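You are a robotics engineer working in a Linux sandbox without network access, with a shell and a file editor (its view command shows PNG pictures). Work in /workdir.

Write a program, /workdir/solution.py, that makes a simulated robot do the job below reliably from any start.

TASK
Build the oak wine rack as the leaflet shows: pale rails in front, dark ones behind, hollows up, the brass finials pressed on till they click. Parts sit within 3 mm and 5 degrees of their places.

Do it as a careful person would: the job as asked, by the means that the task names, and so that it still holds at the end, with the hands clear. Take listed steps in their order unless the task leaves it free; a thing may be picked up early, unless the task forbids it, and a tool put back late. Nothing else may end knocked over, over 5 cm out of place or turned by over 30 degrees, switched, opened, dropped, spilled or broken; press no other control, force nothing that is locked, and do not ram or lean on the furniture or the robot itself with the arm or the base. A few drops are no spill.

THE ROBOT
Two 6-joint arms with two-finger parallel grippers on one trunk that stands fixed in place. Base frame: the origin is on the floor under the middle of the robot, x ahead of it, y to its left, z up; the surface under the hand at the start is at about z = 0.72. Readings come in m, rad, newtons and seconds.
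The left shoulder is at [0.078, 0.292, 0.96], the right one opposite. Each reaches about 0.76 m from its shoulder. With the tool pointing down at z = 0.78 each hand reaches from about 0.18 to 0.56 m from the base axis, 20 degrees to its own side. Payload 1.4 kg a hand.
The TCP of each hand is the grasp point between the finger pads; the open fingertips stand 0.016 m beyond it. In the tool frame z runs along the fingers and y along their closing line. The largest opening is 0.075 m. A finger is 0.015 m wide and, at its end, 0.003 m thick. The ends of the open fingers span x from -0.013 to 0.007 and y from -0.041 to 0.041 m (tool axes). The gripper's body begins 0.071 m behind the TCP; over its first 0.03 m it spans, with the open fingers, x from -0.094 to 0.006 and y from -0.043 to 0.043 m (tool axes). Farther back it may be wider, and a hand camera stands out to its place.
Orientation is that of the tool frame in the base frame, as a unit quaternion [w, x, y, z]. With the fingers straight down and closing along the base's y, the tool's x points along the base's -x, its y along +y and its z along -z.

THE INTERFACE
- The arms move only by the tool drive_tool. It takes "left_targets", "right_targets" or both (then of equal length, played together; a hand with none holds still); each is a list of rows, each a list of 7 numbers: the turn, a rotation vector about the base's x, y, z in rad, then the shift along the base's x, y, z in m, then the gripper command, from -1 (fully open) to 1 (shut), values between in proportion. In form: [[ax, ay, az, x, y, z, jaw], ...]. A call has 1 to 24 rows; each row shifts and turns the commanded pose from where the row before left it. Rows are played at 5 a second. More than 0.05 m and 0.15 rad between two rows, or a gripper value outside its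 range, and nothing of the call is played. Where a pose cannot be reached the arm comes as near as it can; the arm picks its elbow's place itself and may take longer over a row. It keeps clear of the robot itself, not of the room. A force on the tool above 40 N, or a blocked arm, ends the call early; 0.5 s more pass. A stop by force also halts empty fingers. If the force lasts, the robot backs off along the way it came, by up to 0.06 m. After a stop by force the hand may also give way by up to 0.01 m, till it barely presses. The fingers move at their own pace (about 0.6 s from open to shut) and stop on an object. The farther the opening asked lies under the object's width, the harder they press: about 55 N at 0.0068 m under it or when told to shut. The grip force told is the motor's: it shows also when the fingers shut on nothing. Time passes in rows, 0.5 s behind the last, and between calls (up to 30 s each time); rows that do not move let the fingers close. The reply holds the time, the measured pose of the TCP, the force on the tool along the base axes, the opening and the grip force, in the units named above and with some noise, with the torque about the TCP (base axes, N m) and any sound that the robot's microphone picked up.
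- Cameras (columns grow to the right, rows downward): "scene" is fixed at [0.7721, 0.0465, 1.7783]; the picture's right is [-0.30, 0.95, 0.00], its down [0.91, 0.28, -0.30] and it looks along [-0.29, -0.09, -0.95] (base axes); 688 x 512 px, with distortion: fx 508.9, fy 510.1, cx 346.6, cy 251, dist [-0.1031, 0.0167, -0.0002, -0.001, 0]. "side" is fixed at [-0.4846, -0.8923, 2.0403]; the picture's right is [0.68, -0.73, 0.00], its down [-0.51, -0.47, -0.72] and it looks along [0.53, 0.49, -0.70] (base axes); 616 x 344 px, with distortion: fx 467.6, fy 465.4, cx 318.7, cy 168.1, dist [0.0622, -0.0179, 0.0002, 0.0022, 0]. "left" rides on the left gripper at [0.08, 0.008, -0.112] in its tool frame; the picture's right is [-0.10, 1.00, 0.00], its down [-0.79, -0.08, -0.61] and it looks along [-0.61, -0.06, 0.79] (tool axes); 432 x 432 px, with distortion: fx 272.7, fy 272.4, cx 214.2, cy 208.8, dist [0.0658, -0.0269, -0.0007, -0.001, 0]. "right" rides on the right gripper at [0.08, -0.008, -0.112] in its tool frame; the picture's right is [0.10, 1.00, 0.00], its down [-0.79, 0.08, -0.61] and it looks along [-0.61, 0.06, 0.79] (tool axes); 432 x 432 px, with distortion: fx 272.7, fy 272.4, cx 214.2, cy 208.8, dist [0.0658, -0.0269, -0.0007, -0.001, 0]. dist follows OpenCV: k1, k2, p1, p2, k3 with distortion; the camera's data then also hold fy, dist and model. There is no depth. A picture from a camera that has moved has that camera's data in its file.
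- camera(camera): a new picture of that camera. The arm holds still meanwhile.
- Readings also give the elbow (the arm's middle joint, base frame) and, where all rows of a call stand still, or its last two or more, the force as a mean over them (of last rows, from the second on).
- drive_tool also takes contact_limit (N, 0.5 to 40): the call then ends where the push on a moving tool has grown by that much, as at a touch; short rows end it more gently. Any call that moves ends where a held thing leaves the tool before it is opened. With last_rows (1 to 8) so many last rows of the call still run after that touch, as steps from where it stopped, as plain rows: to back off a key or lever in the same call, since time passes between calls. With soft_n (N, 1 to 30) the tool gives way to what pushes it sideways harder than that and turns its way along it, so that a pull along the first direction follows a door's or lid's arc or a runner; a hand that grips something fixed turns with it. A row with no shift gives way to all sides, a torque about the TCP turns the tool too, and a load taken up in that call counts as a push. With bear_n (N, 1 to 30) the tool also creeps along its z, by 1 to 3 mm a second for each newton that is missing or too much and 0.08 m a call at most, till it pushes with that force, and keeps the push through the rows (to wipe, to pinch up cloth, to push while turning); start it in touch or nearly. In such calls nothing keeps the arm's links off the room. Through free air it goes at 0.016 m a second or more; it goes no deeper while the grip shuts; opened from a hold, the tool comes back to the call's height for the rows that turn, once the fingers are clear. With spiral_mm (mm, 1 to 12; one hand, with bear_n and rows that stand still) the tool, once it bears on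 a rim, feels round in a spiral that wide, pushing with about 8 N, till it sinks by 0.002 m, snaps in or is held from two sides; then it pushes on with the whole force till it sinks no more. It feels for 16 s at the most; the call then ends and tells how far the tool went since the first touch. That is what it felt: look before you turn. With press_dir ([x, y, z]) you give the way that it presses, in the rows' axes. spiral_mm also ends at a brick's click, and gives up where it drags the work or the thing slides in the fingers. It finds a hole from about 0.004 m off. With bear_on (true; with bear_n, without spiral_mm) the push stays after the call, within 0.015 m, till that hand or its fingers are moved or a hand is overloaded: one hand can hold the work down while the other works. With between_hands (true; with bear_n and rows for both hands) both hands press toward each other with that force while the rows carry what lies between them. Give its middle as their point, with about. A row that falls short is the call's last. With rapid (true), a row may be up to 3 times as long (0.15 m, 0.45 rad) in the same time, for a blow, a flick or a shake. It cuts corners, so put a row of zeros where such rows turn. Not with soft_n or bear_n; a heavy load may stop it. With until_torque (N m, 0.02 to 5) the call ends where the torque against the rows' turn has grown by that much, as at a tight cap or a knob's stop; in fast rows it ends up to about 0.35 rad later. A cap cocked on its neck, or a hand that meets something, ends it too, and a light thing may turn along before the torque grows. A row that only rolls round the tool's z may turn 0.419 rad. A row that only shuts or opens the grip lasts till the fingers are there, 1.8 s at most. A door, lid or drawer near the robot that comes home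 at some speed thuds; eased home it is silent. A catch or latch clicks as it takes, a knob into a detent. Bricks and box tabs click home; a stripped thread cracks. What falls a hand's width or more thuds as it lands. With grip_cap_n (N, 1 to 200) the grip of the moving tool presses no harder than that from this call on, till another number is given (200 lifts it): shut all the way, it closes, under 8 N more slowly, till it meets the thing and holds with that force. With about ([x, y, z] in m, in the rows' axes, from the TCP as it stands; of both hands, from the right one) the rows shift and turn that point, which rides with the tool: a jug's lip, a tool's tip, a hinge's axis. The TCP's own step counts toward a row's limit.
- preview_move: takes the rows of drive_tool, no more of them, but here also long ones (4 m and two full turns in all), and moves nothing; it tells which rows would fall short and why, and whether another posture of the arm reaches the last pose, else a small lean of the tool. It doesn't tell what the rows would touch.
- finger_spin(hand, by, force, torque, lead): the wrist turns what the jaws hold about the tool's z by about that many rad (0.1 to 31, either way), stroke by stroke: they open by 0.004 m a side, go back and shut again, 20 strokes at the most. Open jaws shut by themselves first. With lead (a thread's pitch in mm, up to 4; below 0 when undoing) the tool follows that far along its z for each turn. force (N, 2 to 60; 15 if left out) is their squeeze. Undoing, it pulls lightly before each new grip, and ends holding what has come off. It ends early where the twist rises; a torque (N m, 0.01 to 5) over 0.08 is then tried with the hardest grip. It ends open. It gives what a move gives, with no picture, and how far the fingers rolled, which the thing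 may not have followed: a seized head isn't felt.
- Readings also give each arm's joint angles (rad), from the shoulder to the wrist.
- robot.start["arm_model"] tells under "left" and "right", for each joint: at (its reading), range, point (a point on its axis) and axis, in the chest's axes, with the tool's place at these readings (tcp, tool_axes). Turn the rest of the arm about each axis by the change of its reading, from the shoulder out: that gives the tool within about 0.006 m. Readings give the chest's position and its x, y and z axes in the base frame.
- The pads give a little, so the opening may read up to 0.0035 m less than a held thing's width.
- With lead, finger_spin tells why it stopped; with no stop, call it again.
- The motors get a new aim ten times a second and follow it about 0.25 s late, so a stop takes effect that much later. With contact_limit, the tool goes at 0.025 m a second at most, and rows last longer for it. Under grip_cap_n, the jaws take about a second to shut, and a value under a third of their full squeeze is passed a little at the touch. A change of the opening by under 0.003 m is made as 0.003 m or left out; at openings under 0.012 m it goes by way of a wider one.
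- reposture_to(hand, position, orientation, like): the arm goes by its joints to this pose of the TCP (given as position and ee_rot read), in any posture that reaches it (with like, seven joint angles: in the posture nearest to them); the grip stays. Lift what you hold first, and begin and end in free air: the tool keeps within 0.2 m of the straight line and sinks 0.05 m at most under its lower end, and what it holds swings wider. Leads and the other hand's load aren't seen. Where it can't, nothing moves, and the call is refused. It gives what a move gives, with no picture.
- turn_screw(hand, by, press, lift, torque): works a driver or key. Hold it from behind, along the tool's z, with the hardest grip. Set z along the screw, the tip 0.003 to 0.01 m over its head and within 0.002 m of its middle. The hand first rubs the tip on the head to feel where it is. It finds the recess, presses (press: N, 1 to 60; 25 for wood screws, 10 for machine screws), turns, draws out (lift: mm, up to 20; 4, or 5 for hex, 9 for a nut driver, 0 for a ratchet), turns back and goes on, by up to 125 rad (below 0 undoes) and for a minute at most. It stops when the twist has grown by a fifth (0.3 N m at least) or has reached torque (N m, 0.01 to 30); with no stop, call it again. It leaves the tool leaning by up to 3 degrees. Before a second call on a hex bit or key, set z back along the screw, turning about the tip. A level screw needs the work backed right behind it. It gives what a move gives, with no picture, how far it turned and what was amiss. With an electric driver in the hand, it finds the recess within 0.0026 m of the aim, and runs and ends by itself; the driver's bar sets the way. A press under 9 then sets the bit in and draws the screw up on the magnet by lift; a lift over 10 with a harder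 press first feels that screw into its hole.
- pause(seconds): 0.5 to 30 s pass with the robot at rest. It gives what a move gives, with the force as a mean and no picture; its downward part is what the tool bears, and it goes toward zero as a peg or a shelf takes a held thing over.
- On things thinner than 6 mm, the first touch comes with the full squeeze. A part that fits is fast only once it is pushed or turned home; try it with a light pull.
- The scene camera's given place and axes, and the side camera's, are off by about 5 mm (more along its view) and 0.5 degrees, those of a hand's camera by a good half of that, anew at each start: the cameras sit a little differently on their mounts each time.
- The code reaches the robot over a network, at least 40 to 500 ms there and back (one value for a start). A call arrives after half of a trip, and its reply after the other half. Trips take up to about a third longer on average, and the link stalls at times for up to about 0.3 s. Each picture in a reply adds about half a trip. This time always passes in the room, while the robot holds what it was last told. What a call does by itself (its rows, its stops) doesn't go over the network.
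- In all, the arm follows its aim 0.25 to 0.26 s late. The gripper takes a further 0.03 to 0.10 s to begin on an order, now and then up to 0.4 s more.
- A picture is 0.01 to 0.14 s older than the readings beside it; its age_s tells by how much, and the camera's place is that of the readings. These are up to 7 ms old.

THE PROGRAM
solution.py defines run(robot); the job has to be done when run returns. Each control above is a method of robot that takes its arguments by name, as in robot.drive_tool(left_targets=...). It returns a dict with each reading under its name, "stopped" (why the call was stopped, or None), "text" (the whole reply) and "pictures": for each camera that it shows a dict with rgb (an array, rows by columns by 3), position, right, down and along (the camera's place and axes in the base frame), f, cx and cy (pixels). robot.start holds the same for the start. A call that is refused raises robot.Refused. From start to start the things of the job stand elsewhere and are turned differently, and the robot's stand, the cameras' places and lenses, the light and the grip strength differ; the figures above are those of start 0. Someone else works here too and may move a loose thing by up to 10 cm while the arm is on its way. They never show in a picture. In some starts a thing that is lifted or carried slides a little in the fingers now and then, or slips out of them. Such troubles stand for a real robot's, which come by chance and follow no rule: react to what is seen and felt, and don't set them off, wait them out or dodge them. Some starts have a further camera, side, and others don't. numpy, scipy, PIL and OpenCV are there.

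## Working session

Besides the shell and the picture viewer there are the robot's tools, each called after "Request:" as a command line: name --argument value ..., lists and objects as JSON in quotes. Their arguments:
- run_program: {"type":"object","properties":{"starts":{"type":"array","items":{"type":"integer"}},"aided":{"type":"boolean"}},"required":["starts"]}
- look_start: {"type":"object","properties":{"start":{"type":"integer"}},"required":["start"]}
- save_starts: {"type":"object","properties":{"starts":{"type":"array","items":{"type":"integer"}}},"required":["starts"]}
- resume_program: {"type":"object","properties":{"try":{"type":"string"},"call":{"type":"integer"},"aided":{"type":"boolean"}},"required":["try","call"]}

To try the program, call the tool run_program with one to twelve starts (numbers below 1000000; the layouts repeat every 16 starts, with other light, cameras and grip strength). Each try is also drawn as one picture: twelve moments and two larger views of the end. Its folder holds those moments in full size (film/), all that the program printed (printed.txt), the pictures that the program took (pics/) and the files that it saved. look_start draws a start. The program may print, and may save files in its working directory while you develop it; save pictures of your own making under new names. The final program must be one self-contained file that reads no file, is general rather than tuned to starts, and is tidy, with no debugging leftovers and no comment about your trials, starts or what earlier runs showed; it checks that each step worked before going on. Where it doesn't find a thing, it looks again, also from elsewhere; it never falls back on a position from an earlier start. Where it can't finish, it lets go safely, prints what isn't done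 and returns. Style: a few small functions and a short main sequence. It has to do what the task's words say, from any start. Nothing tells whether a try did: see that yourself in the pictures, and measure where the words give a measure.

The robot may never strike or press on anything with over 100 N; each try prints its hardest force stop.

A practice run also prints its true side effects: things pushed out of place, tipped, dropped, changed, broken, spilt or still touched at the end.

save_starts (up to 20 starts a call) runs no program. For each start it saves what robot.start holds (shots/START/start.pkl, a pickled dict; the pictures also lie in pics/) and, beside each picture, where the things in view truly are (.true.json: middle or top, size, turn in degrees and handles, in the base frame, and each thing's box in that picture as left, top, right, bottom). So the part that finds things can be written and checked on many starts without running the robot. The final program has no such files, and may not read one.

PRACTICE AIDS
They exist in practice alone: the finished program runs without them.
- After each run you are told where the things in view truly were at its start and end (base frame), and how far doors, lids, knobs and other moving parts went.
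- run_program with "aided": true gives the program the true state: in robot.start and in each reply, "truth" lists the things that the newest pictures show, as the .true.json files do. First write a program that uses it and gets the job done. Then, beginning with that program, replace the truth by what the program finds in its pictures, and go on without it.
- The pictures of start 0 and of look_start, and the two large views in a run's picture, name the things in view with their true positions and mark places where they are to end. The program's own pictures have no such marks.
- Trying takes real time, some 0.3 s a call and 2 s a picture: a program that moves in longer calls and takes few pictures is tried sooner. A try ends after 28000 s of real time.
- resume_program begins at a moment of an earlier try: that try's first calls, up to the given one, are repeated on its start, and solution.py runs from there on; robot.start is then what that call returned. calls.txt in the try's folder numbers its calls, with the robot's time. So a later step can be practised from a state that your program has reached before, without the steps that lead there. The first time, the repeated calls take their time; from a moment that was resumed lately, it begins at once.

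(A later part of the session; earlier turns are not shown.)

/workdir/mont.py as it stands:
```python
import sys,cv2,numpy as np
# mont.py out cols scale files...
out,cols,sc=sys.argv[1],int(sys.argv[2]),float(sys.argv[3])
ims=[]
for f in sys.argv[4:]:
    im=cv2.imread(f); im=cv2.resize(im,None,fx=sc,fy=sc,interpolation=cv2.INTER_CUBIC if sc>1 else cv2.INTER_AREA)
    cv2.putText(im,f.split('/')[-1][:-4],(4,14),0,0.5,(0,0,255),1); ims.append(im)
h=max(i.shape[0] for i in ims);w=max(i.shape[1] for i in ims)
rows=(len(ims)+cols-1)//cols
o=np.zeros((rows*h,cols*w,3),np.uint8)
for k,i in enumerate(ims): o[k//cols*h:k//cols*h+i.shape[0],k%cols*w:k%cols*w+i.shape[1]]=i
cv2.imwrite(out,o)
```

Request:
run_program --starts '[310,311,312,313,314,315,316,317,318,319]' --aided false

```text
start 310: the program ran to its end; ended at 1508 s after 865 calls; force stops 0; side effects: none; picture: runs/029_start310/film.png
truly, at the start (base frame, m): pale neck rail middle [0.5, 0.19, 0.75], turned 0.0 degrees; dark bottle rail middle [0.5, -0.17, 0.75], turned 0.0 degrees; turned post middle [0.6, 0.362, 0.793], turned -90.0 degrees; turned post middle [0.538, 0.362, 0.793], turned -90.0 degrees; turned post middle [0.476, 0.362, 0.793], turned -90.0 degrees; turned post middle [0.414, 0.362, 0.793], turned -90.0 degrees; pale neck rail middle [0.5, 0.246, 0.75], turned 0.0 degrees; dark bottle rail middle [0.5, -0.226, 0.75], turned 0.0 degrees; turned post middle [0.6, -0.342, 0.793], turned -90.0 degrees; turned post middle [0.538, -0.342, 0.793], turned -90.0 degrees; turned post middle [0.476, -0.342, 0.793], turned -90.0 degrees; turned post middle [0.414, -0.342, 0.793], turned -90.0 degrees; pale neck rail middle [0.5, 0.302, 0.75], turned 0.0 degrees; dark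 bottle rail middle [0.5, -0.282, 0.75], turned 0.0 degrees; side tie middle [0.357, 0.12, 0.751], turned 0.0 degrees; side tie middle [0.357, -0.1, 0.751], turned 0.0 degrees
truly, at the end (base frame, m): pale neck rail middle [0.44, 0.01, 0.766], turned -90.0 degrees; dark bottle rail middle [0.6, 0.009, 0.766], turned 90.0 degrees; turned post middle [0.6, 0.12, 0.833], turned -133.0 degrees; turned post middle [0.601, 0.12, 0.925], turned -105.0 degrees; turned post middle [0.44, 0.12, 0.925], turned -130.0 degrees; turned post middle [0.44, 0.12, 0.833], turned -136.0 degrees; pale neck rail middle [0.44, 0.01, 0.858], turned -90.0 degrees; dark bottle rail middle [0.601, 0.01, 0.858], turned 90.0 degrees; turned post middle [0.6, -0.1, 0.833], turned -46.0 degrees; turned post middle [0.6, -0.1, 0.925], turned -74.0 degrees; turned post middle [0.44, -0.1, 0.925], turned -44.0 degrees; turned post middle [0.44, -0.1, 0.833], turned -44.0 degrees; pale neck rail middle [0.44, 0.009, 0.95], turned -90.0 degrees; dark bottle rail middle [0.6, 0.01, 0.95], turned 90.0 degrees; side tie middle [0.52, 0.12, 0.966], turned 90.0 degrees; side tie middle [0.52, -0.1, 0.966], turned -90.0 degrees
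finial, tier 3: the part has slipped out of the fingers
The rack is built.

start 311: the program ran to its end; ended at 1538 s after 795 calls; force stops 0; side effects: none; picture: runs/029_start311/film.png
truly, at the start (base frame, m): pale neck rail middle [0.45, 0.24, 0.75], turned 0.0 degrees; dark bottle rail middle [0.45, -0.12, 0.75], turned 0.0 degrees; turned post middle [0.55, 0.412, 0.793], turned -90.0 degrees; turned post middle [0.488, 0.412, 0.793], turned -90.0 degrees; turned post middle [0.426, 0.412, 0.793], turned -90.0 degrees; turned post middle [0.364, 0.412, 0.793], turned -90.0 degrees; pale neck rail middle [0.45, 0.296, 0.75], turned 0.0 degrees; dark bottle rail middle [0.45, -0.176, 0.75], turned 0.0 degrees; turned post middle [0.55, -0.292, 0.793], turned -90.0 degrees; turned post middle [0.488, -0.292, 0.793], turned -90.0 degrees; turned post middle [0.426, -0.292, 0.793], turned -90.0 degrees; turned post middle [0.364, -0.292, 0.793], turned -90.0 degrees; pale neck rail middle [0.45, 0.352, 0.75], turned 0.0 degrees; dark bottle rail middle [0.45, -0.232, 0.75], turned 0.0 degrees; side tie middle [0.307, 0.17, 0.751], turned 0.0 degrees; side tie middle [0.307, -0.05, 0.751], turned 0.0 degrees
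truly, at the end (base frame, m): pale neck rail middle [0.39, 0.06, 0.766], turned -90.0 degrees; dark bottle rail middle [0.55, 0.059, 0.766], turned -90.0 degrees; turned post middle [0.55, 0.17, 0.833], turned -120.0 degrees; turned post middle [0.55, 0.17, 0.925], turned -121.0 degrees; turned post middle [0.39, 0.17, 0.925], turned -119.0 degrees; turned post middle [0.39, 0.17, 0.833], turned -122.0 degrees; pale neck rail middle [0.39, 0.06, 0.858], turned -90.0 degrees; dark bottle rail middle [0.551, 0.06, 0.858], turned 90.0 degrees; turned post middle [0.55, -0.05, 0.833], turned -92.0 degrees; turned post middle [0.55, -0.05, 0.925], turned -61.0 degrees; turned post middle [0.39, -0.05, 0.925], turned -74.0 degrees; turned post middle [0.39, -0.05, 0.833], turned -76.0 degrees; pale neck rail middle [0.39, 0.06, 0.95], turned -90.0 degrees; dark bottle rail middle [0.55, 0.06, 0.95], turned 90.0 degrees; side tie middle [0.47, 0.17, 0.966], turned 90.0 degrees; side tie middle [0.47, -0.05, 0.966], turned -90.0 degrees
The rack is built.

start 312: the program ran to its end; ended at 1528 s after 813 calls; force stops 0; side effects: none; picture: runs/029_start312/film.png
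truly, at the start (base frame, m): pale neck rail middle [0.5, 0.09, 0.75], turned 0.0 degrees; dark bottle rail middle [0.5, -0.27, 0.75], turned 0.0 degrees; turned post middle [0.6, 0.262, 0.793], turned -90.0 degrees; turned post middle [0.538, 0.262, 0.793], turned -90.0 degrees; turned post middle [0.476, 0.262, 0.793], turned -90.0 degrees; turned post middle [0.414, 0.262, 0.793], turned -90.0 degrees; pale neck rail middle [0.5, 0.146, 0.75], turned 0.0 degrees; dark bottle rail middle [0.5, -0.326, 0.75], turned 0.0 degrees; turned post middle [0.6, -0.442, 0.793], turned -90.0 degrees; turned post middle [0.538, -0.442, 0.793], turned -90.0 degrees; turned post middle [0.476, -0.442, 0.793], turned -90.0 degrees; turned post middle [0.414, -0.442, 0.793], turned -90.0 degrees; pale neck rail middle [0.5, 0.202, 0.75], turned 0.0 degrees; dark bottle rail middle [0.5, -0.382, 0.75], turned 0.0 degrees; side tie middle [0.357, 0.02, 0.751], turned 0.0 degrees; side tie middle [0.357, -0.2, 0.751], turned 0.0 degrees
truly, at the end (base frame, m): pale neck rail middle [0.44, -0.09, 0.766], turned -90.0 degrees; dark bottle rail middle [0.6, -0.09, 0.766], turned 90.0 degrees; turned post middle [0.6, 0.019, 0.925], turned -90.0 degrees; turned post middle [0.6, 0.019, 0.833], turned -44.0 degrees; turned post middle [0.44, 0.02, 0.925], turned -152.0 degrees; turned post middle [0.44, 0.02, 0.833], turned -105.0 degrees; pale neck rail middle [0.441, -0.09, 0.858], turned -90.0 degrees; dark bottle rail middle [0.6, -0.091, 0.858], turned 90.0 degrees; turned post middle [0.6, -0.2, 0.833], turned -47.0 degrees; turned post middle [0.6, -0.2, 0.925], turned -73.0 degrees; turned post middle [0.44, -0.2, 0.925], turned -61.0 degrees; turned post middle [0.44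, -0.2, 0.833], turned -60.0 degrees; pale neck rail middle [0.44, -0.091, 0.95], turned -90.0 degrees; dark bottle rail middle [0.6, -0.09, 0.95], turned 90.0 degrees; side tie middle [0.52, 0.019, 0.966], turned 90.0 degrees; side tie middle [0.52, -0.2, 0.966], turned -90.0 degrees
post, tier 2: the left arm is held back
The rack is built.

start 313: the program ran to its end; ended at 1357 s after 766 calls; force stops 0; side effects: none; picture: runs/029_start313/film.png
truly, at the start (base frame, m): pale neck rail middle [0.45, 0.14, 0.75], turned 0.0 degrees; dark bottle rail middle [0.45, -0.22, 0.75], turned 0.0 degrees; turned post middle [0.55, 0.312, 0.793], turned -90.0 degrees; turned post middle [0.488, 0.312, 0.793], turned -90.0 degrees; turned post middle [0.426, 0.312, 0.793], turned -90.0 degrees; turned post middle [0.364, 0.312, 0.793], turned -90.0 degrees; pale neck rail middle [0.45, 0.196, 0.75], turned 0.0 degrees; dark bottle rail middle [0.45, -0.276, 0.75], turned 0.0 degrees; turned post middle [0.55, -0.392, 0.793], turned -90.0 degrees; turned post middle [0.488, -0.392, 0.793], turned -90.0 degrees; turned post middle [0.426, -0.392, 0.793], turned -90.0 degrees; turned post middle [0.364, -0.392, 0.793], turned -90.0 degrees; pale neck rail middle [0.45, 0.252, 0.75], turned 0.0 degrees; dark bottle rail middle [0.45, -0.332, 0.75], turned 0.0 degrees; side tie middle [0.307, 0.07, 0.751], turned 0.0 degrees; side tie middle [0.307, -0.15, 0.751], turned 0.0 degrees
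truly, at the end (base frame, m): pale neck rail middle [0.39, -0.04, 0.766], turned -90.0 degrees; dark bottle rail middle [0.55, -0.041, 0.766], turned 90.0 degrees; turned post middle [0.55, 0.07, 0.833], turned -151.0 degrees; turned post middle [0.55, 0.069, 0.925], turned -121.0 degrees; turned post middle [0.389, 0.07, 0.925], turned -120.0 degrees; turned post middle [0.39, 0.07, 0.833], turned -121.0 degrees; pale neck rail middle [0.39, -0.04, 0.858], turned -90.0 degrees; dark bottle rail middle [0.55, -0.04, 0.858], turned 90.0 degrees; turned post middle [0.55, -0.15, 0.833], turned -57.0 degrees; turned post middle [0.549, -0.15, 0.925], turned -60.0 degrees; turned post middle [0.389, -0.151, 0.925], turned -45.0 degrees; turned post middle [0.39, -0.15, 0.833], turned -46.0 degrees; pale neck rail middle [0.389, -0.041, 0.95], turned -90.0 degrees; dark bottle rail middle [0.55, -0.041, 0.95], turned 90.0 degrees; side tie middle [0.469, 0.069, 0.966], turned 90.0 degrees; side tie middle [0.469, -0.15, 0.966], turned -90.0 degrees
The rack is built.

start 314: the program ran to its end; ended at 1616 s after 855 calls; force stops 0; side effects: none; picture: runs/029_start314/film.png
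truly, at the start (base frame, m): pale neck rail middle [0.45, 0.09, 0.75], turned 0.0 degrees; dark bottle rail middle [0.45, -0.27, 0.75], turned 0.0 degrees; turned post middle [0.55, 0.262, 0.793], turned -90.0 degrees; turned post middle [0.488, 0.262, 0.793], turned -90.0 degrees; turned post middle [0.426, 0.262, 0.793], turned -90.0 degrees; turned post middle [0.364, 0.262, 0.793], turned -90.0 degrees; pale neck rail middle [0.45, 0.146, 0.75], turned 0.0 degrees; dark bottle rail middle [0.45, -0.326, 0.75], turned 0.0 degrees; turned post middle [0.55, -0.442, 0.793], turned -90.0 degrees; turned post middle [0.488, -0.442, 0.793], turned -90.0 degrees; turned post middle [0.426, -0.442, 0.793], turned -90.0 degrees; turned post middle [0.364, -0.442, 0.793], turned -90.0 degrees; pale neck rail middle [0.45, 0.202, 0.75], turned 0.0 degrees; dark bottle rail middle [0.45, -0.382, 0.75], turned 0.0 degrees; side tie middle [0.307, 0.02, 0.751], turned 0.0 degrees; side tie middle [0.307, -0.2, 0.751], turned 0.0 degrees
truly, at the end (base frame, m): pale neck rail middle [0.39, -0.09, 0.766], turned -90.0 degrees; dark bottle rail middle [0.55, -0.09, 0.766], turned 90.0 degrees; turned post middle [0.55, 0.02, 0.833], turned -90.0 degrees; turned post middle [0.549, 0.02, 0.925], turned -119.0 degrees; turned post middle [0.39, 0.02, 0.925], turned -108.0 degrees; turned post middle [0.39, 0.02, 0.833], turned -105.0 degrees; pale neck rail middle [0.39, -0.09, 0.858], turned -90.0 degrees; dark bottle rail middle [0.55, -0.09, 0.858], turned 90.0 degrees; turned post middle [0.55, -0.2, 0.833], turned -60.0 degrees; turned post middle [0.55, -0.2, 0.925], turned -58.0 degrees; turned post middle [0.39, -0.2, 0.925], turned -58.0 degrees; turned post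 middle [0.39, -0.2, 0.833], turned -60.0 degrees; pale neck rail middle [0.39, -0.09, 0.95], turned -90.0 degrees; dark bottle rail middle [0.549, -0.09, 0.95], turned 90.0 degrees; side tie middle [0.47, 0.02, 0.966], turned 90.0 degrees; side tie middle [0.469, -0.2, 0.966], turned -90.0 degrees
dark rail, tier 3: the dark rail is not seen where it should be
finial, tier 3: the finial has not gone over its pegs
The rack is built.

start 315: the program ran to its end; ended at 1468 s after 847 calls; force stops 0; side effects: none; picture: runs/029_start315/film.png
truly, at the start (base frame, m): pale neck rail middle [0.55, 0.19, 0.75], turned 0.0 degrees; dark bottle rail middle [0.55, -0.17, 0.75], turned 0.0 degrees; turned post middle [0.65, 0.362, 0.793], turned -90.0 degrees; turned post middle [0.588, 0.362, 0.793], turned -90.0 degrees; turned post middle [0.526, 0.362, 0.793], turned -90.0 degrees; turned post middle [0.464, 0.362, 0.793], turned -90.0 degrees; pale neck rail middle [0.55, 0.246, 0.75], turned 0.0 degrees; dark bottle rail middle [0.55, -0.226, 0.75], turned 0.0 degrees; turned post middle [0.65, -0.342, 0.793], turned -90.0 degrees; turned post middle [0.588, -0.342, 0.793], turned -90.0 degrees; turned post middle [0.526, -0.342, 0.793], turned -90.0 degrees; turned post middle [0.464, -0.342, 0.793], turned -90.0 degrees; pale neck rail middle [0.55, 0.302, 0.75], turned 0.0 degrees; dark bottle rail middle [0.55, -0.282, 0.75], turned 0.0 degrees; side tie middle [0.407, 0.12, 0.751], turned 0.0 degrees; side tie middle [0.407, -0.1, 0.751], turned 0.0 degrees
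truly, at the end (base frame, m): pale neck rail middle [0.49, 0.009, 0.766], turned -90.0 degrees; dark bottle rail middle [0.65, 0.01, 0.766], turned 90.0 degrees; turned post middle [0.49, 0.12, 0.925], turned -105.0 degrees; turned post middle [0.65, 0.12, 0.925], turned -109.0 degrees; turned post middle [0.65, 0.12, 0.833], turned 180.0 degrees; turned post middle [0.49, 0.12, 0.833], turned -121.0 degrees; pale neck rail middle [0.49, 0.009, 0.858], turned -90.0 degrees; dark bottle rail middle [0.651, 0.01, 0.858], turned 90.0 degrees; turned post middle [0.651, -0.1, 0.925], turned -46.0 degrees; turned post middle [0.65, -0.1, 0.833], turned -1.0 degrees; turned post middle [0.49, -0.1, 0.925], turned -60.0 degrees; turned post middle [0.49, -0.1, 0.833], turned -59.0 degrees; pale neck rail middle [0.49, 0.01, 0.95], turned -90.0 degrees; dark bottle rail middle [0.65, 0.01, 0.95], turned 90.0 degrees; side tie middle [0.57, 0.119, 0.966], turned 90.0 degrees; side tie middle [0.571, -0.1, 0.966], turned -90.0 degrees
The rack is built.

start 316: the program ran to its end; ended at 1677 s after 849 calls; force stops 0; side effects: none; picture: runs/029_start316/film.png
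truly, at the start (base frame, m): pale neck rail middle [0.45, 0.24, 0.75], turned 0.0 degrees; dark bottle rail middle [0.45, -0.12, 0.75], turned 0.0 degrees; turned post middle [0.55, 0.412, 0.793], turned -90.0 degrees; turned post middle [0.488, 0.412, 0.793], turned -90.0 degrees; turned post middle [0.426, 0.412, 0.793], turned -90.0 degrees; turned post middle [0.364, 0.412, 0.793], turned -90.0 degrees; pale neck rail middle [0.45, 0.296, 0.75], turned 0.0 degrees; dark bottle rail middle [0.45, -0.176, 0.75], turned 0.0 degrees; turned post middle [0.55, -0.292, 0.793], turned -90.0 degrees; turned post middle [0.488, -0.292, 0.793], turned -90.0 degrees; turned post middle [0.426, -0.292, 0.793], turned -90.0 degrees; turned post middle [0.364, -0.292, 0.793], turned -90.0 degrees; pale neck rail middle [0.45, 0.352, 0.75], turned 0.0 degrees; dark bottle rail middle [0.45, -0.232, 0.75], turned 0.0 degrees; side tie middle [0.307, 0.17, 0.751], turned 0.0 degrees; side tie middle [0.307, -0.05, 0.751], turned 0.0 degrees
truly, at the end (base frame, m): pale neck rail middle [0.39, 0.06, 0.766], turned -90.0 degrees; dark bottle rail middle [0.55, 0.06, 0.766], turned -90.0 degrees; turned post middle [0.55, 0.169, 0.833], turned -125.0 degrees; turned post middle [0.55, 0.169, 0.925], turned -119.0 degrees; turned post middle [0.39, 0.17, 0.925], turned -122.0 degrees; turned post middle [0.39, 0.169, 0.833], turned -121.0 degrees; pale neck rail middle [0.391, 0.059, 0.858], turned -90.0 degrees; dark bottle rail middle [0.551, 0.059, 0.858], turned -90.0 degrees; turned post middle [0.55, -0.05, 0.833], turned -91.0 degrees; turned post middle [0.55, -0.051, 0.925], turned -59.0 degrees; turned post middle [0.391, -0.05, 0.925], turned -45.0 degrees;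 turned post middle [0.39, -0.05, 0.833], turned -76.0 degrees; pale neck rail middle [0.39, 0.06, 0.95], turned -90.0 degrees; dark bottle rail middle [0.549, 0.06, 0.95], turned 90.0 degrees; side tie middle [0.47, 0.169, 0.966], turned 90.0 degrees; side tie middle [0.47, -0.05, 0.966], turned -90.0 degrees
finial, tier 3: the part has slipped out of the fingers
finial, tier 3: the finial does not go over its pegs
finial, tier 3: the finial is not seen where it should be
finial, tier 3: the finial is not seen where it should be
finial, tier 3: the part has slipped out of the fingers
finial, tier 3: the finial is not seen where it should be
The rack is built.

start 317: the program ran to its end; ended at 1540 s after 815 calls; force stops 0; side effects: none; picture: runs/029_start317/film.png
truly, at the start (base frame, m): pale neck rail middle [0.5, 0.24, 0.75], turned 0.0 degrees; dark bottle rail middle [0.5, -0.12, 0.75], turned 0.0 degrees; turned post middle [0.6, 0.412, 0.793], turned -90.0 degrees; turned post middle [0.538, 0.412, 0.793], turned -90.0 degrees; turned post middle [0.476, 0.412, 0.793], turned -90.0 degrees; turned post middle [0.414, 0.412, 0.793], turned -90.0 degrees; pale neck rail middle [0.5, 0.296, 0.75], turned 0.0 degrees; dark bottle rail middle [0.5, -0.176, 0.75], turned 0.0 degrees; turned post middle [0.6, -0.292, 0.793], turned -90.0 degrees; turned post middle [0.538, -0.292, 0.793], turned -90.0 degrees; turned post middle [0.476, -0.292, 0.793], turned -90.0 degrees; turned post middle [0.414, -0.292, 0.793], turned -90.0 degrees; pale neck rail middle [0.5, 0.352, 0.75], turned 0.0 degrees; dark bottle rail middle [0.5, -0.232, 0.75], turned 0.0 degrees; side tie middle [0.357, 0.17, 0.751], turned 0.0 degrees; side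 tie middle [0.357, -0.05, 0.751], turned 0.0 degrees
truly, at the end (base frame, m): pale neck rail middle [0.44, 0.059, 0.766], turned -90.0 degrees; dark bottle rail middle [0.6, 0.06, 0.766], turned 90.0 degrees; turned post middle [0.6, 0.169, 0.833], turned -121.0 degrees; turned post middle [0.6, 0.169, 0.925], turned -106.0 degrees; turned post middle [0.44, 0.17, 0.925], turned -120.0 degrees; turned post middle [0.44, 0.17, 0.833], turned -121.0 degrees; pale neck rail middle [0.44, 0.06, 0.858], turned -90.0 degrees; dark bottle rail middle [0.6, 0.059, 0.858], turned -90.0 degrees; turned post middle [0.6, -0.05, 0.925], turned -30.0 degrees; turned post middle [0.6, -0.05, 0.833], turned 14.0 degrees; turned post middle [0.441, -0.05, 0.925], turned -61.0 degrees; turned post middle [0.44, -0.05, 0.833], turned -59.0 degrees; pale neck rail middle [0.44, 0.06, 0.95], turned -90.0 degrees; dark bottle rail middle [0.6, 0.06, 0.95], turned 90.0 degrees; side tie middle [0.519, 0.17, 0.966], turned 90.0 degrees; side tie middle [0.521, -0.049, 0.966], turned -90.0 degrees
pale rail, tier 2: the pale rail is not seen where it should be
The rack is built.

start 318: the program ran to its end; ended at 915 s after 395 calls; force stops 0; side effects: none; picture: runs/029_start318/film.png
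truly, at the start (base frame, m): pale neck rail middle [0.4, 0.19, 0.75], turned 0.0 degrees; dark bottle rail middle [0.4, -0.17, 0.75], turned 0.0 degrees; turned post middle [0.5, 0.362, 0.793], turned -90.0 degrees; turned post middle [0.438, 0.362, 0.793], turned -90.0 degrees; turned post middle [0.376, 0.362, 0.793], turned -90.0 degrees; turned post middle [0.314, 0.362, 0.793], turned -90.0 degrees; pale neck rail middle [0.4, 0.246, 0.75], turned 0.0 degrees; dark bottle rail middle [0.4, -0.226, 0.75], turned 0.0 degrees; turned post middle [0.5, -0.342, 0.793], turned -90.0 degrees; turned post middle [0.438, -0.342, 0.793], turned -90.0 degrees; turned post middle [0.376, -0.342, 0.793], turned -90.0 degrees; turned post middle [0.314, -0.342, 0.793], turned -90.0 degrees; pale neck rail middle [0.4, 0.302, 0.75], turned 0.0 degrees; dark bottle rail middle [0.4, -0.282, 0.75], turned 0.0 degrees; side tie middle [0.257, 0.12, 0.751], turned 0.0 degrees; side tie middle [0.257, -0.1, 0.751], turned 0.0 degrees
truly, at the end (base frame, m): pale neck rail middle [0.339, 0.009, 0.766], turned -90.0 degrees; dark bottle rail middle [0.5, 0.01, 0.766], turned 90.0 degrees; turned post middle [0.5, 0.12, 0.833], turned -121.0 degrees; turned post middle [0.438, 0.362, 0.793], turned -90.0 degrees; turned post middle [0.34, 0.12, 0.833], turned -110.0 degrees; turned post middle [0.314, 0.362, 0.793], turned -90.0 degrees; pale neck rail middle [0.411, 0.185, 0.75], turned 15.0 degrees; dark bottle rail middle [0.5, 0.01, 0.858], turned 90.0 degrees; turned post middle [0.5, -0.1, 0.833], turned -59.0 degrees; turned post middle [0.438, -0.342, 0.793], turned -90.0 degrees; turned post middle [0.34, -0.1, 0.833], turned -46.0 degrees; turned post middle [0.314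, -0.342, 0.793], turned -90.0 degrees; pale neck rail middle [0.398, 0.207, 0.75], turned 15.0 degrees; dark bottle rail middle [0.4, -0.282, 0.75], turned 0.0 degrees; side tie middle [0.428, -0.23, 0.742], turned -90.0 degrees; side tie middle [0.257, -0.1, 0.751], turned 0.0 degrees
pale rail, tier 1: the pale rail does not lie as it seemed to
post, tier 1: the part has slipped out of the fingers
post, tier 1: the post does not lie as it seemed to
no pale rail can be picked up
Not done: pale rail (tier 2), post (tier 2), post (tier 2), post (tier 2), post (tier 2), dark rail (tier 3), pale rail (tier 3), tie (tier 3), tie (tier 3), finial (tier 3), finial (tier 3), finial (tier 3), finial (tier 3)

start 319: the program ran to its end; ended at 1826 s after 839 calls; force stops 0; side effects: none; picture: runs/029_start319/film.png
truly, at the start (base frame, m): pale neck rail middle [0.45, 0.14, 0.75], turned 0.0 degrees; dark bottle rail middle [0.45, -0.22, 0.75], turned 0.0 degrees; turned post middle [0.55, 0.312, 0.793], turned -90.0 degrees; turned post middle [0.488, 0.312, 0.793], turned -90.0 degrees; turned post middle [0.426, 0.312, 0.793], turned -90.0 degrees; turned post middle [0.364, 0.312, 0.793], turned -90.0 degrees; pale neck rail middle [0.45, 0.196, 0.75], turned 0.0 degrees; dark bottle rail middle [0.45, -0.276, 0.75], turned 0.0 degrees; turned post middle [0.55, -0.392, 0.793], turned -90.0 degrees; turned post middle [0.488, -0.392, 0.793], turned -90.0 degrees; turned post middle [0.426, -0.392, 0.793], turned -90.0 degrees; turned post middle [0.364, -0.392, 0.793], turned -90.0 degrees; pale neck rail middle [0.45, 0.252, 0.75], turned 0.0 degrees; dark bottle rail middle [0.45, -0.332, 0.75], turned 0.0 degrees; side tie middle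 [0.307, 0.07, 0.751], turned 0.0 degrees; side tie middle [0.307, -0.15, 0.751], turned 0.0 degrees
truly, at the end (base frame, m): pale neck rail middle [0.39, -0.04, 0.766], turned -90.0 degrees; dark bottle rail middle [0.55, -0.041, 0.766], turned 90.0 degrees; turned post middle [0.55, 0.07, 0.833], turned -150.0 degrees; turned post middle [0.55, 0.069, 0.925], turned -124.0 degrees; turned post middle [0.39, 0.069, 0.925], turned -120.0 degrees; turned post middle [0.39, 0.069, 0.833], turned -121.0 degrees; pale neck rail middle [0.39, -0.041, 0.858], turned -90.0 degrees; dark bottle rail middle [0.55, -0.04, 0.858], turned 90.0 degrees; turned post middle [0.55, -0.15, 0.833], turned -60.0 degrees; turned post middle [0.55, -0.15, 0.925], turned -59.0 degrees; turned post middle [0.39, -0.15, 0.925], turned -44.0 degrees; turned post middle [0.39, -0.15, 0.833], turned -44.0 degrees; pale neck rail middle [0.39, -0.04, 0.95], turned -90.0 degrees; dark bottle rail middle [0.55, -0.04, 0.95], turned 90.0 degrees; side tie middle [0.47, 0.069, 0.966], turned 90.0 degrees; side tie middle [0.47, -0.15, 0.966], turned -90.0 degrees
finial, tier 3: the left arm is held back
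The rack is built.
```

```bash
cd /workdir && cat ends.py && ls runs/029_start318 runs/029_start318/film && python3 ends.py /tmp/e.png runs/029_start31[0-4] && python3 ends.py /tmp/e2.png runs/029_start31[5-9]
```

```text
import sys,cv2,glob,numpy as np
# ends.py out runs... : last film frame of each run, cropped round the rack
ims=[]
for r in sys.argv[2:]:
    im=cv2.imread(sorted(glob.glob(r+'/film/11_*'))[0]); f=im.astype(float);b,g,rr=f[...,0],f[...,1],f[...,2]
    m=cv2.GaussianBlur(((g>rr)&(g>b+18)).astype(np.float32),(0,0),25);m[:60]=m[-60:]=0;m[:,:150]=m[:,-150:]=0
    y,x=np.unravel_index(m.argmax(),m.shape);y=int(np.clip(y,110,290))
    c=cv2.resize(im[y-110:y+110,x-110:x+110],None,fx=2,fy=2,interpolation=cv2.INTER_CUBIC); cv2.putText(c,r.split('/')[-1],(4,16),0,0.6,(0,0,255),2); ims.append(c)
while len(ims)%4: ims.append(0*ims[0])
cv2.imwrite(sys.argv[1],np.vstack([np.hstack(ims[k:k+4]) for k in range(0,len(ims),4)]))
runs/029_start318:
calls.txt
film
film.png
pics
printed.txt
solution.py

runs/029_start318/film:
00_0s.png
01_56s.png
02_106s.png
03_151s.png
04_201s.png
05_298s.png
06_410s.png
07_580s.png
08_624s.png
09_755s.png
10_844s.png
11_915s.png
```

View /tmp/e.png

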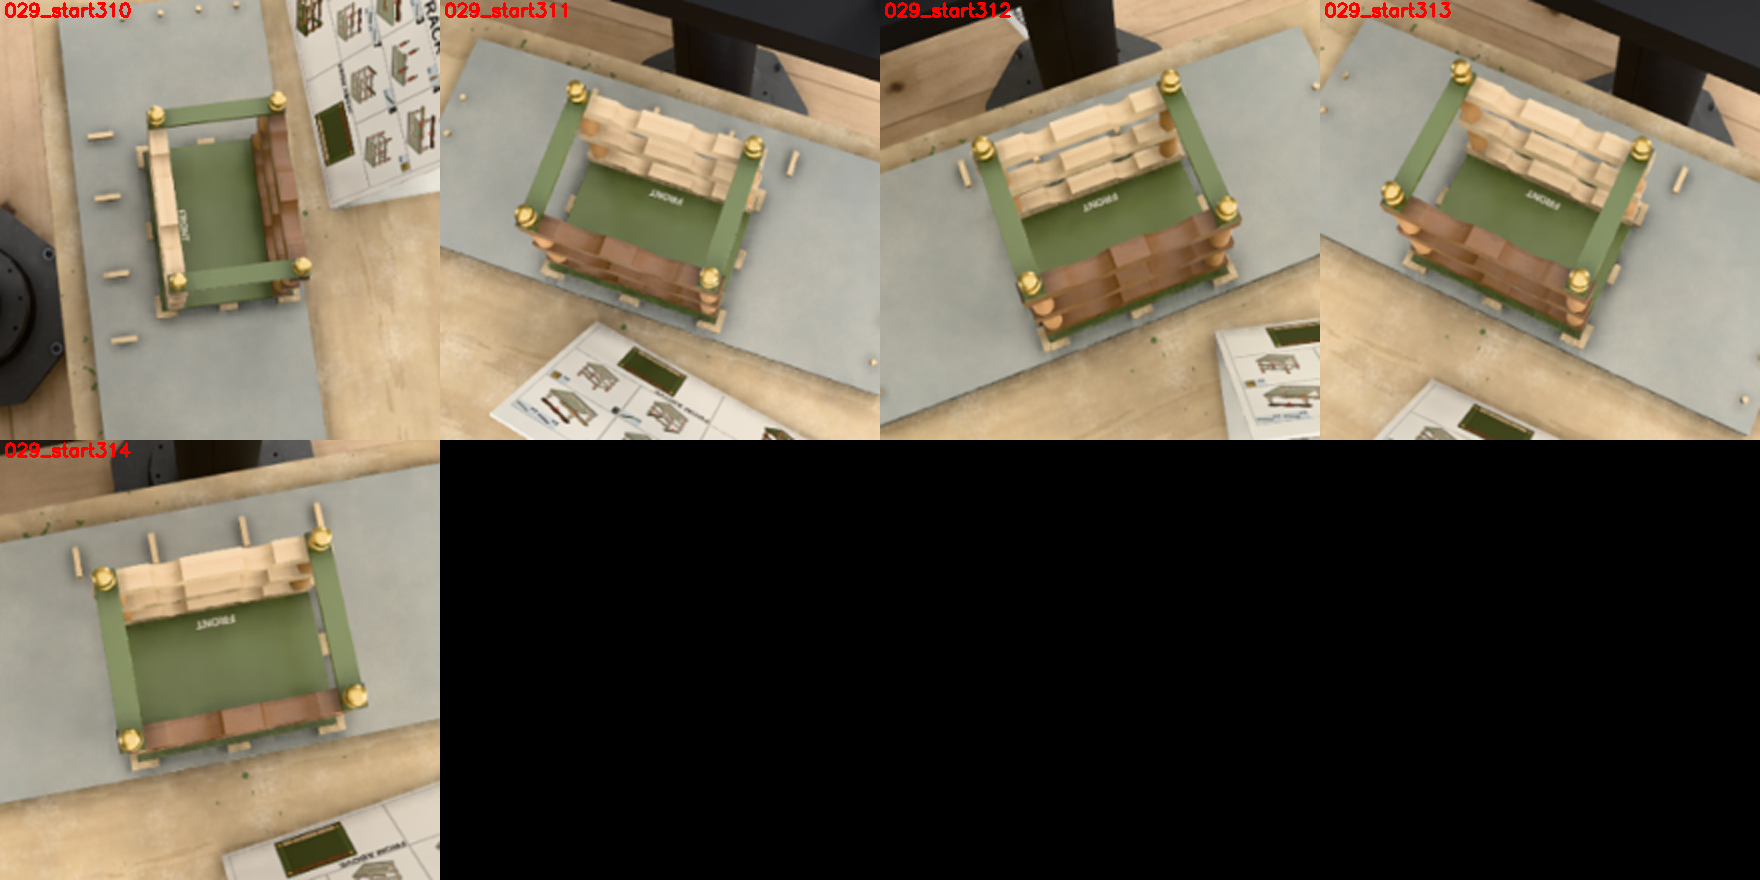

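View /tmp/e2.png

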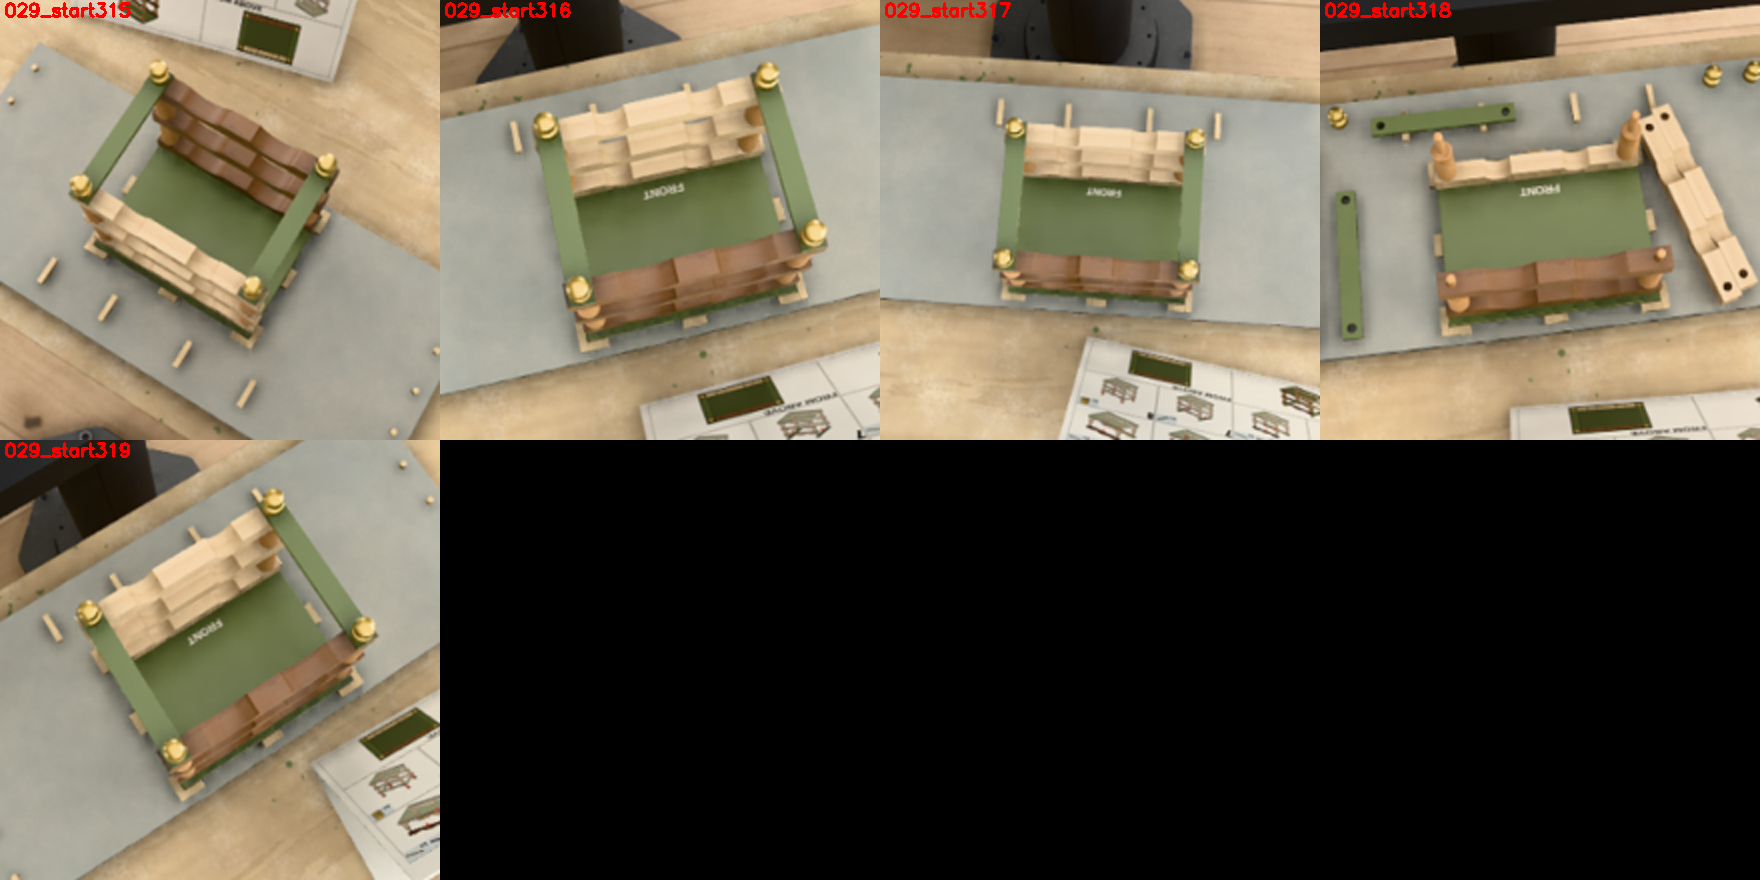

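View /workdir/runs/029_start318/film.png

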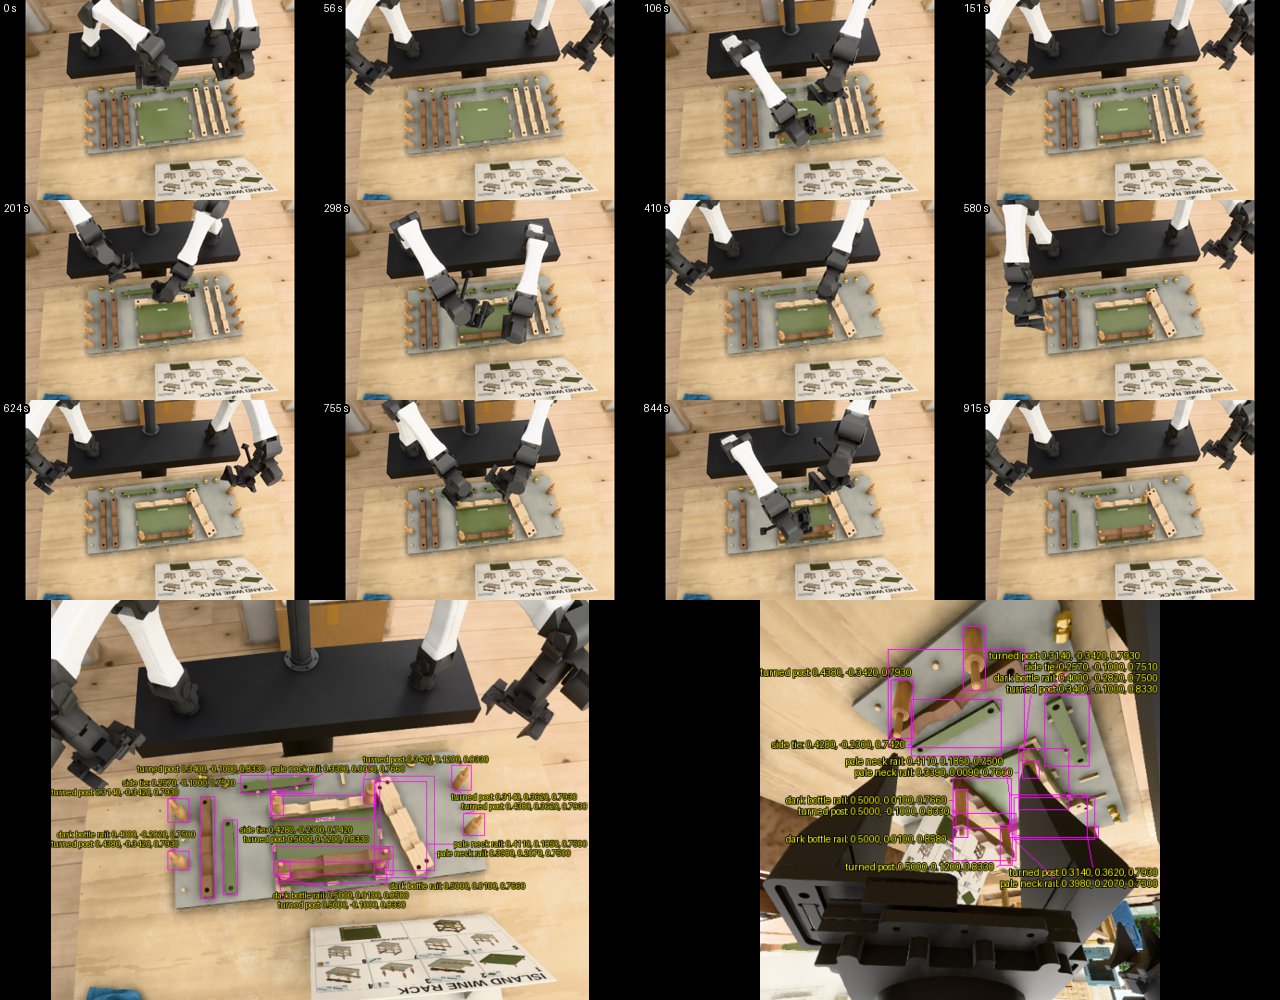

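```bash
cd /workdir && awk '{print}' runs/029_start318/calls.txt | sed -n 1,5p | cut -c1-200; wc -l runs/029_start318/calls.txt; ls runs/029_start318/pics | grep -v json | tr '\n' ' ' | cut -c1-3000
```

```text
1 1.0 s reposture_to
2 2.1 s reposture_to
3 5.7 s drive_tool
4 9.9 s drive_tool
5 10.2 s camera
395 runs/029_start318/calls.txt
000_left.png 000_right.png 000_scene.png 000_side.png 006_scene.png 007_scene.png 008_left.png 012_left.png 015_left.png 017_left.png 018_right.png 023_right.png 026_right.png 028_right.png 029_scene.png 031_right.png 034_right.png 040_right.png 046_right.png 047_left.png 048_scene.png 050_right.png 051_left.png 054_right.png 055_left.png 059_right.png 060_left.png 065_right.png 066_left.png 069_right.png 070_left.png 071_scene.png 075_left.png 080_scene.png 081_scene.png 083_left.png 086_left.png 094_left.png 099_left.png 100_right.png 101_scene.png 103_left.png 104_right.png 106_left.png 107_right.png 113_left.png 114_right.png 119_left.png 120_right.png 123_left.png 124_right.png 125_scene.png 130_left.png 132_left.png 140_left.png 144_left.png 145_right.png 147_left.png 148_right.png 155_left.png 156_right.png 160_left.png 161_right.png 165_left.png 166_right.png 167_scene.png 171_right.png 173_right.png 180_right.png 183_right.png 184_left.png 186_right.png 187_left.png 190_right.png 191_left.png 195_right.png 196_left.png 199_right.png 200_left.png 201_scene.png 206_left.png 208_left.png 214_left.png 221_scene.png 223_left.png 225_left.png 228_left.png 230_left.png 232_left.png 235_left.png 237_left.png 239_left.png 241_left.png 245_right.png 248_left.png 251_right.png 254_right.png 256_right.png 258_right.png 260_right.png 263_right.png 265_right.png 267_right.png 268_scene.png 272_left.png 275_left.png 280_scene.png 282_left.png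 283_scene.png 286_right.png 288_right.png 293_right.png 296_right.png 298_left.png 300_right.png 301_left.png 307_right.png 308_left.png 313_right.png 314_left.png 318_right.png 319_left.png 322_right.png 323_left.png 324_scene.png 328_right.png 330_right.png 335_right.png 339_right.png 340_left.png 342_right.png 343_left.png 347_right.png 348_left.png 351_right.png 352_left.png 355_right.png 356_left.png 357_scene.png 360_right.png 362_right.png 370_right.png 376_right.png 377_left.png 378_scene.png 380_right.png 381_left.png 391_right.png 392_left.png 394_right.png 395_left.png 398_right.png 399_left.png 403_right.png 404_left.png 407_right.png 408_left.png 409_scene.png 413_right.png 415_right.png 423_right.png 428_right.png 432_scene.png 434_right.png 436_scene.png 
```

```bash
cd /workdir && sed -n 125,215p runs/029_start318/calls.txt | cut -c1-150
```

```text
125 276.9 s drive_tool
126 278.2 s drive_tool
127 279.6 s drive_tool
128 281.0 s drive_tool
129 282.4 s drive_tool
130 282.6 s camera
131 283.1 s camera
132 285.0 s drive_tool
133 286.4 s drive_tool
134 288.6 s drive_tool
135 288.9 s camera
136 289.3 s camera
137 293.1 s drive_tool
138 295.3 s drive_tool
139 295.6 s camera
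140 296.0 s camera
141 297.9 s camera
142 317.0 s drive_tool
143 322.4 s drive_tool
144 322.7 s camera
145 325.6 s drive_tool
146 325.8 s camera
147 328.1 s drive_tool
148 329.5 s drive_tool
149 330.7 s drive_tool
150 332.3 s drive_tool
151 334.5 s drive_tool
152 334.8 s camera
153 340.7 s drive_tool
154 346.9 s drive_tool
155 347.2 s camera
156 347.6 s camera
157 350.9 s drive_tool
158 351.2 s camera
159 351.7 s camera
160 353.6 s drive_tool
161 353.9 s camera
162 354.3 s camera
163 356.2 s drive_tool
164 357.7 s drive_tool
165 359.6 s drive_tool
166 359.9 s camera
167 360.3 s camera
168 363.9 s drive_tool
169 366.1 s drive_tool
170 366.4 s camera
171 366.9 s camera
172 368.9 s camera
173 382.9 s drive_tool
174 388.7 s drive_tool
175 390.0 s drive_tool
176 390.3 s camera
177 393.2 s drive_tool
178 393.6 s camera
179 395.6 s drive_tool
180 397.0 s drive_tool
181 398.2 s drive_tool
182 399.7 s drive_tool
183 401.9 s drive_tool
184 402.2 s camera
185 408.6 s drive_tool
186 409.6 s reposture_to
187 410.6 s reposture_to
188 411.6 s reposture_to
189 415.2 s drive_tool
190 415.4 s camera
191 420.8 s drive_tool
192 421.1 s camera
193 430.9 s drive_tool
194 431.1 s camera
195 439.8 s drive_tool
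196 440.1 s camera
197 448.2 s drive_tool
198 448.5 s camera
199 457.0 s drive_tool
200 457.3 s camera
201 465.1 s drive_tool
202 465.4 s camera
203 472.6 s drive_tool
204 472.9 s camera
205 481.9 s drive_tool
206 482.1 s camera
207 487.9 s drive_tool
208 488.2 s camera
209 494.5 s drive_tool
210 498.0 s drive_tool
211 498.3 s camera
212 505.1 s drive_tool
213 507.9 s drive_tool
214 508.2 s camera
215 514.4 s drive_tool
```

```bash
cd /workdir/runs/029_start318/pics && python3 ../../../mont.py /tmp/m.png 4 1.0 201_scene.png 206_left.png 208_left.png 214_left.png 221_scene.png 223_left.png 225_left.png 228_left.png
```

```text
(no output)
```

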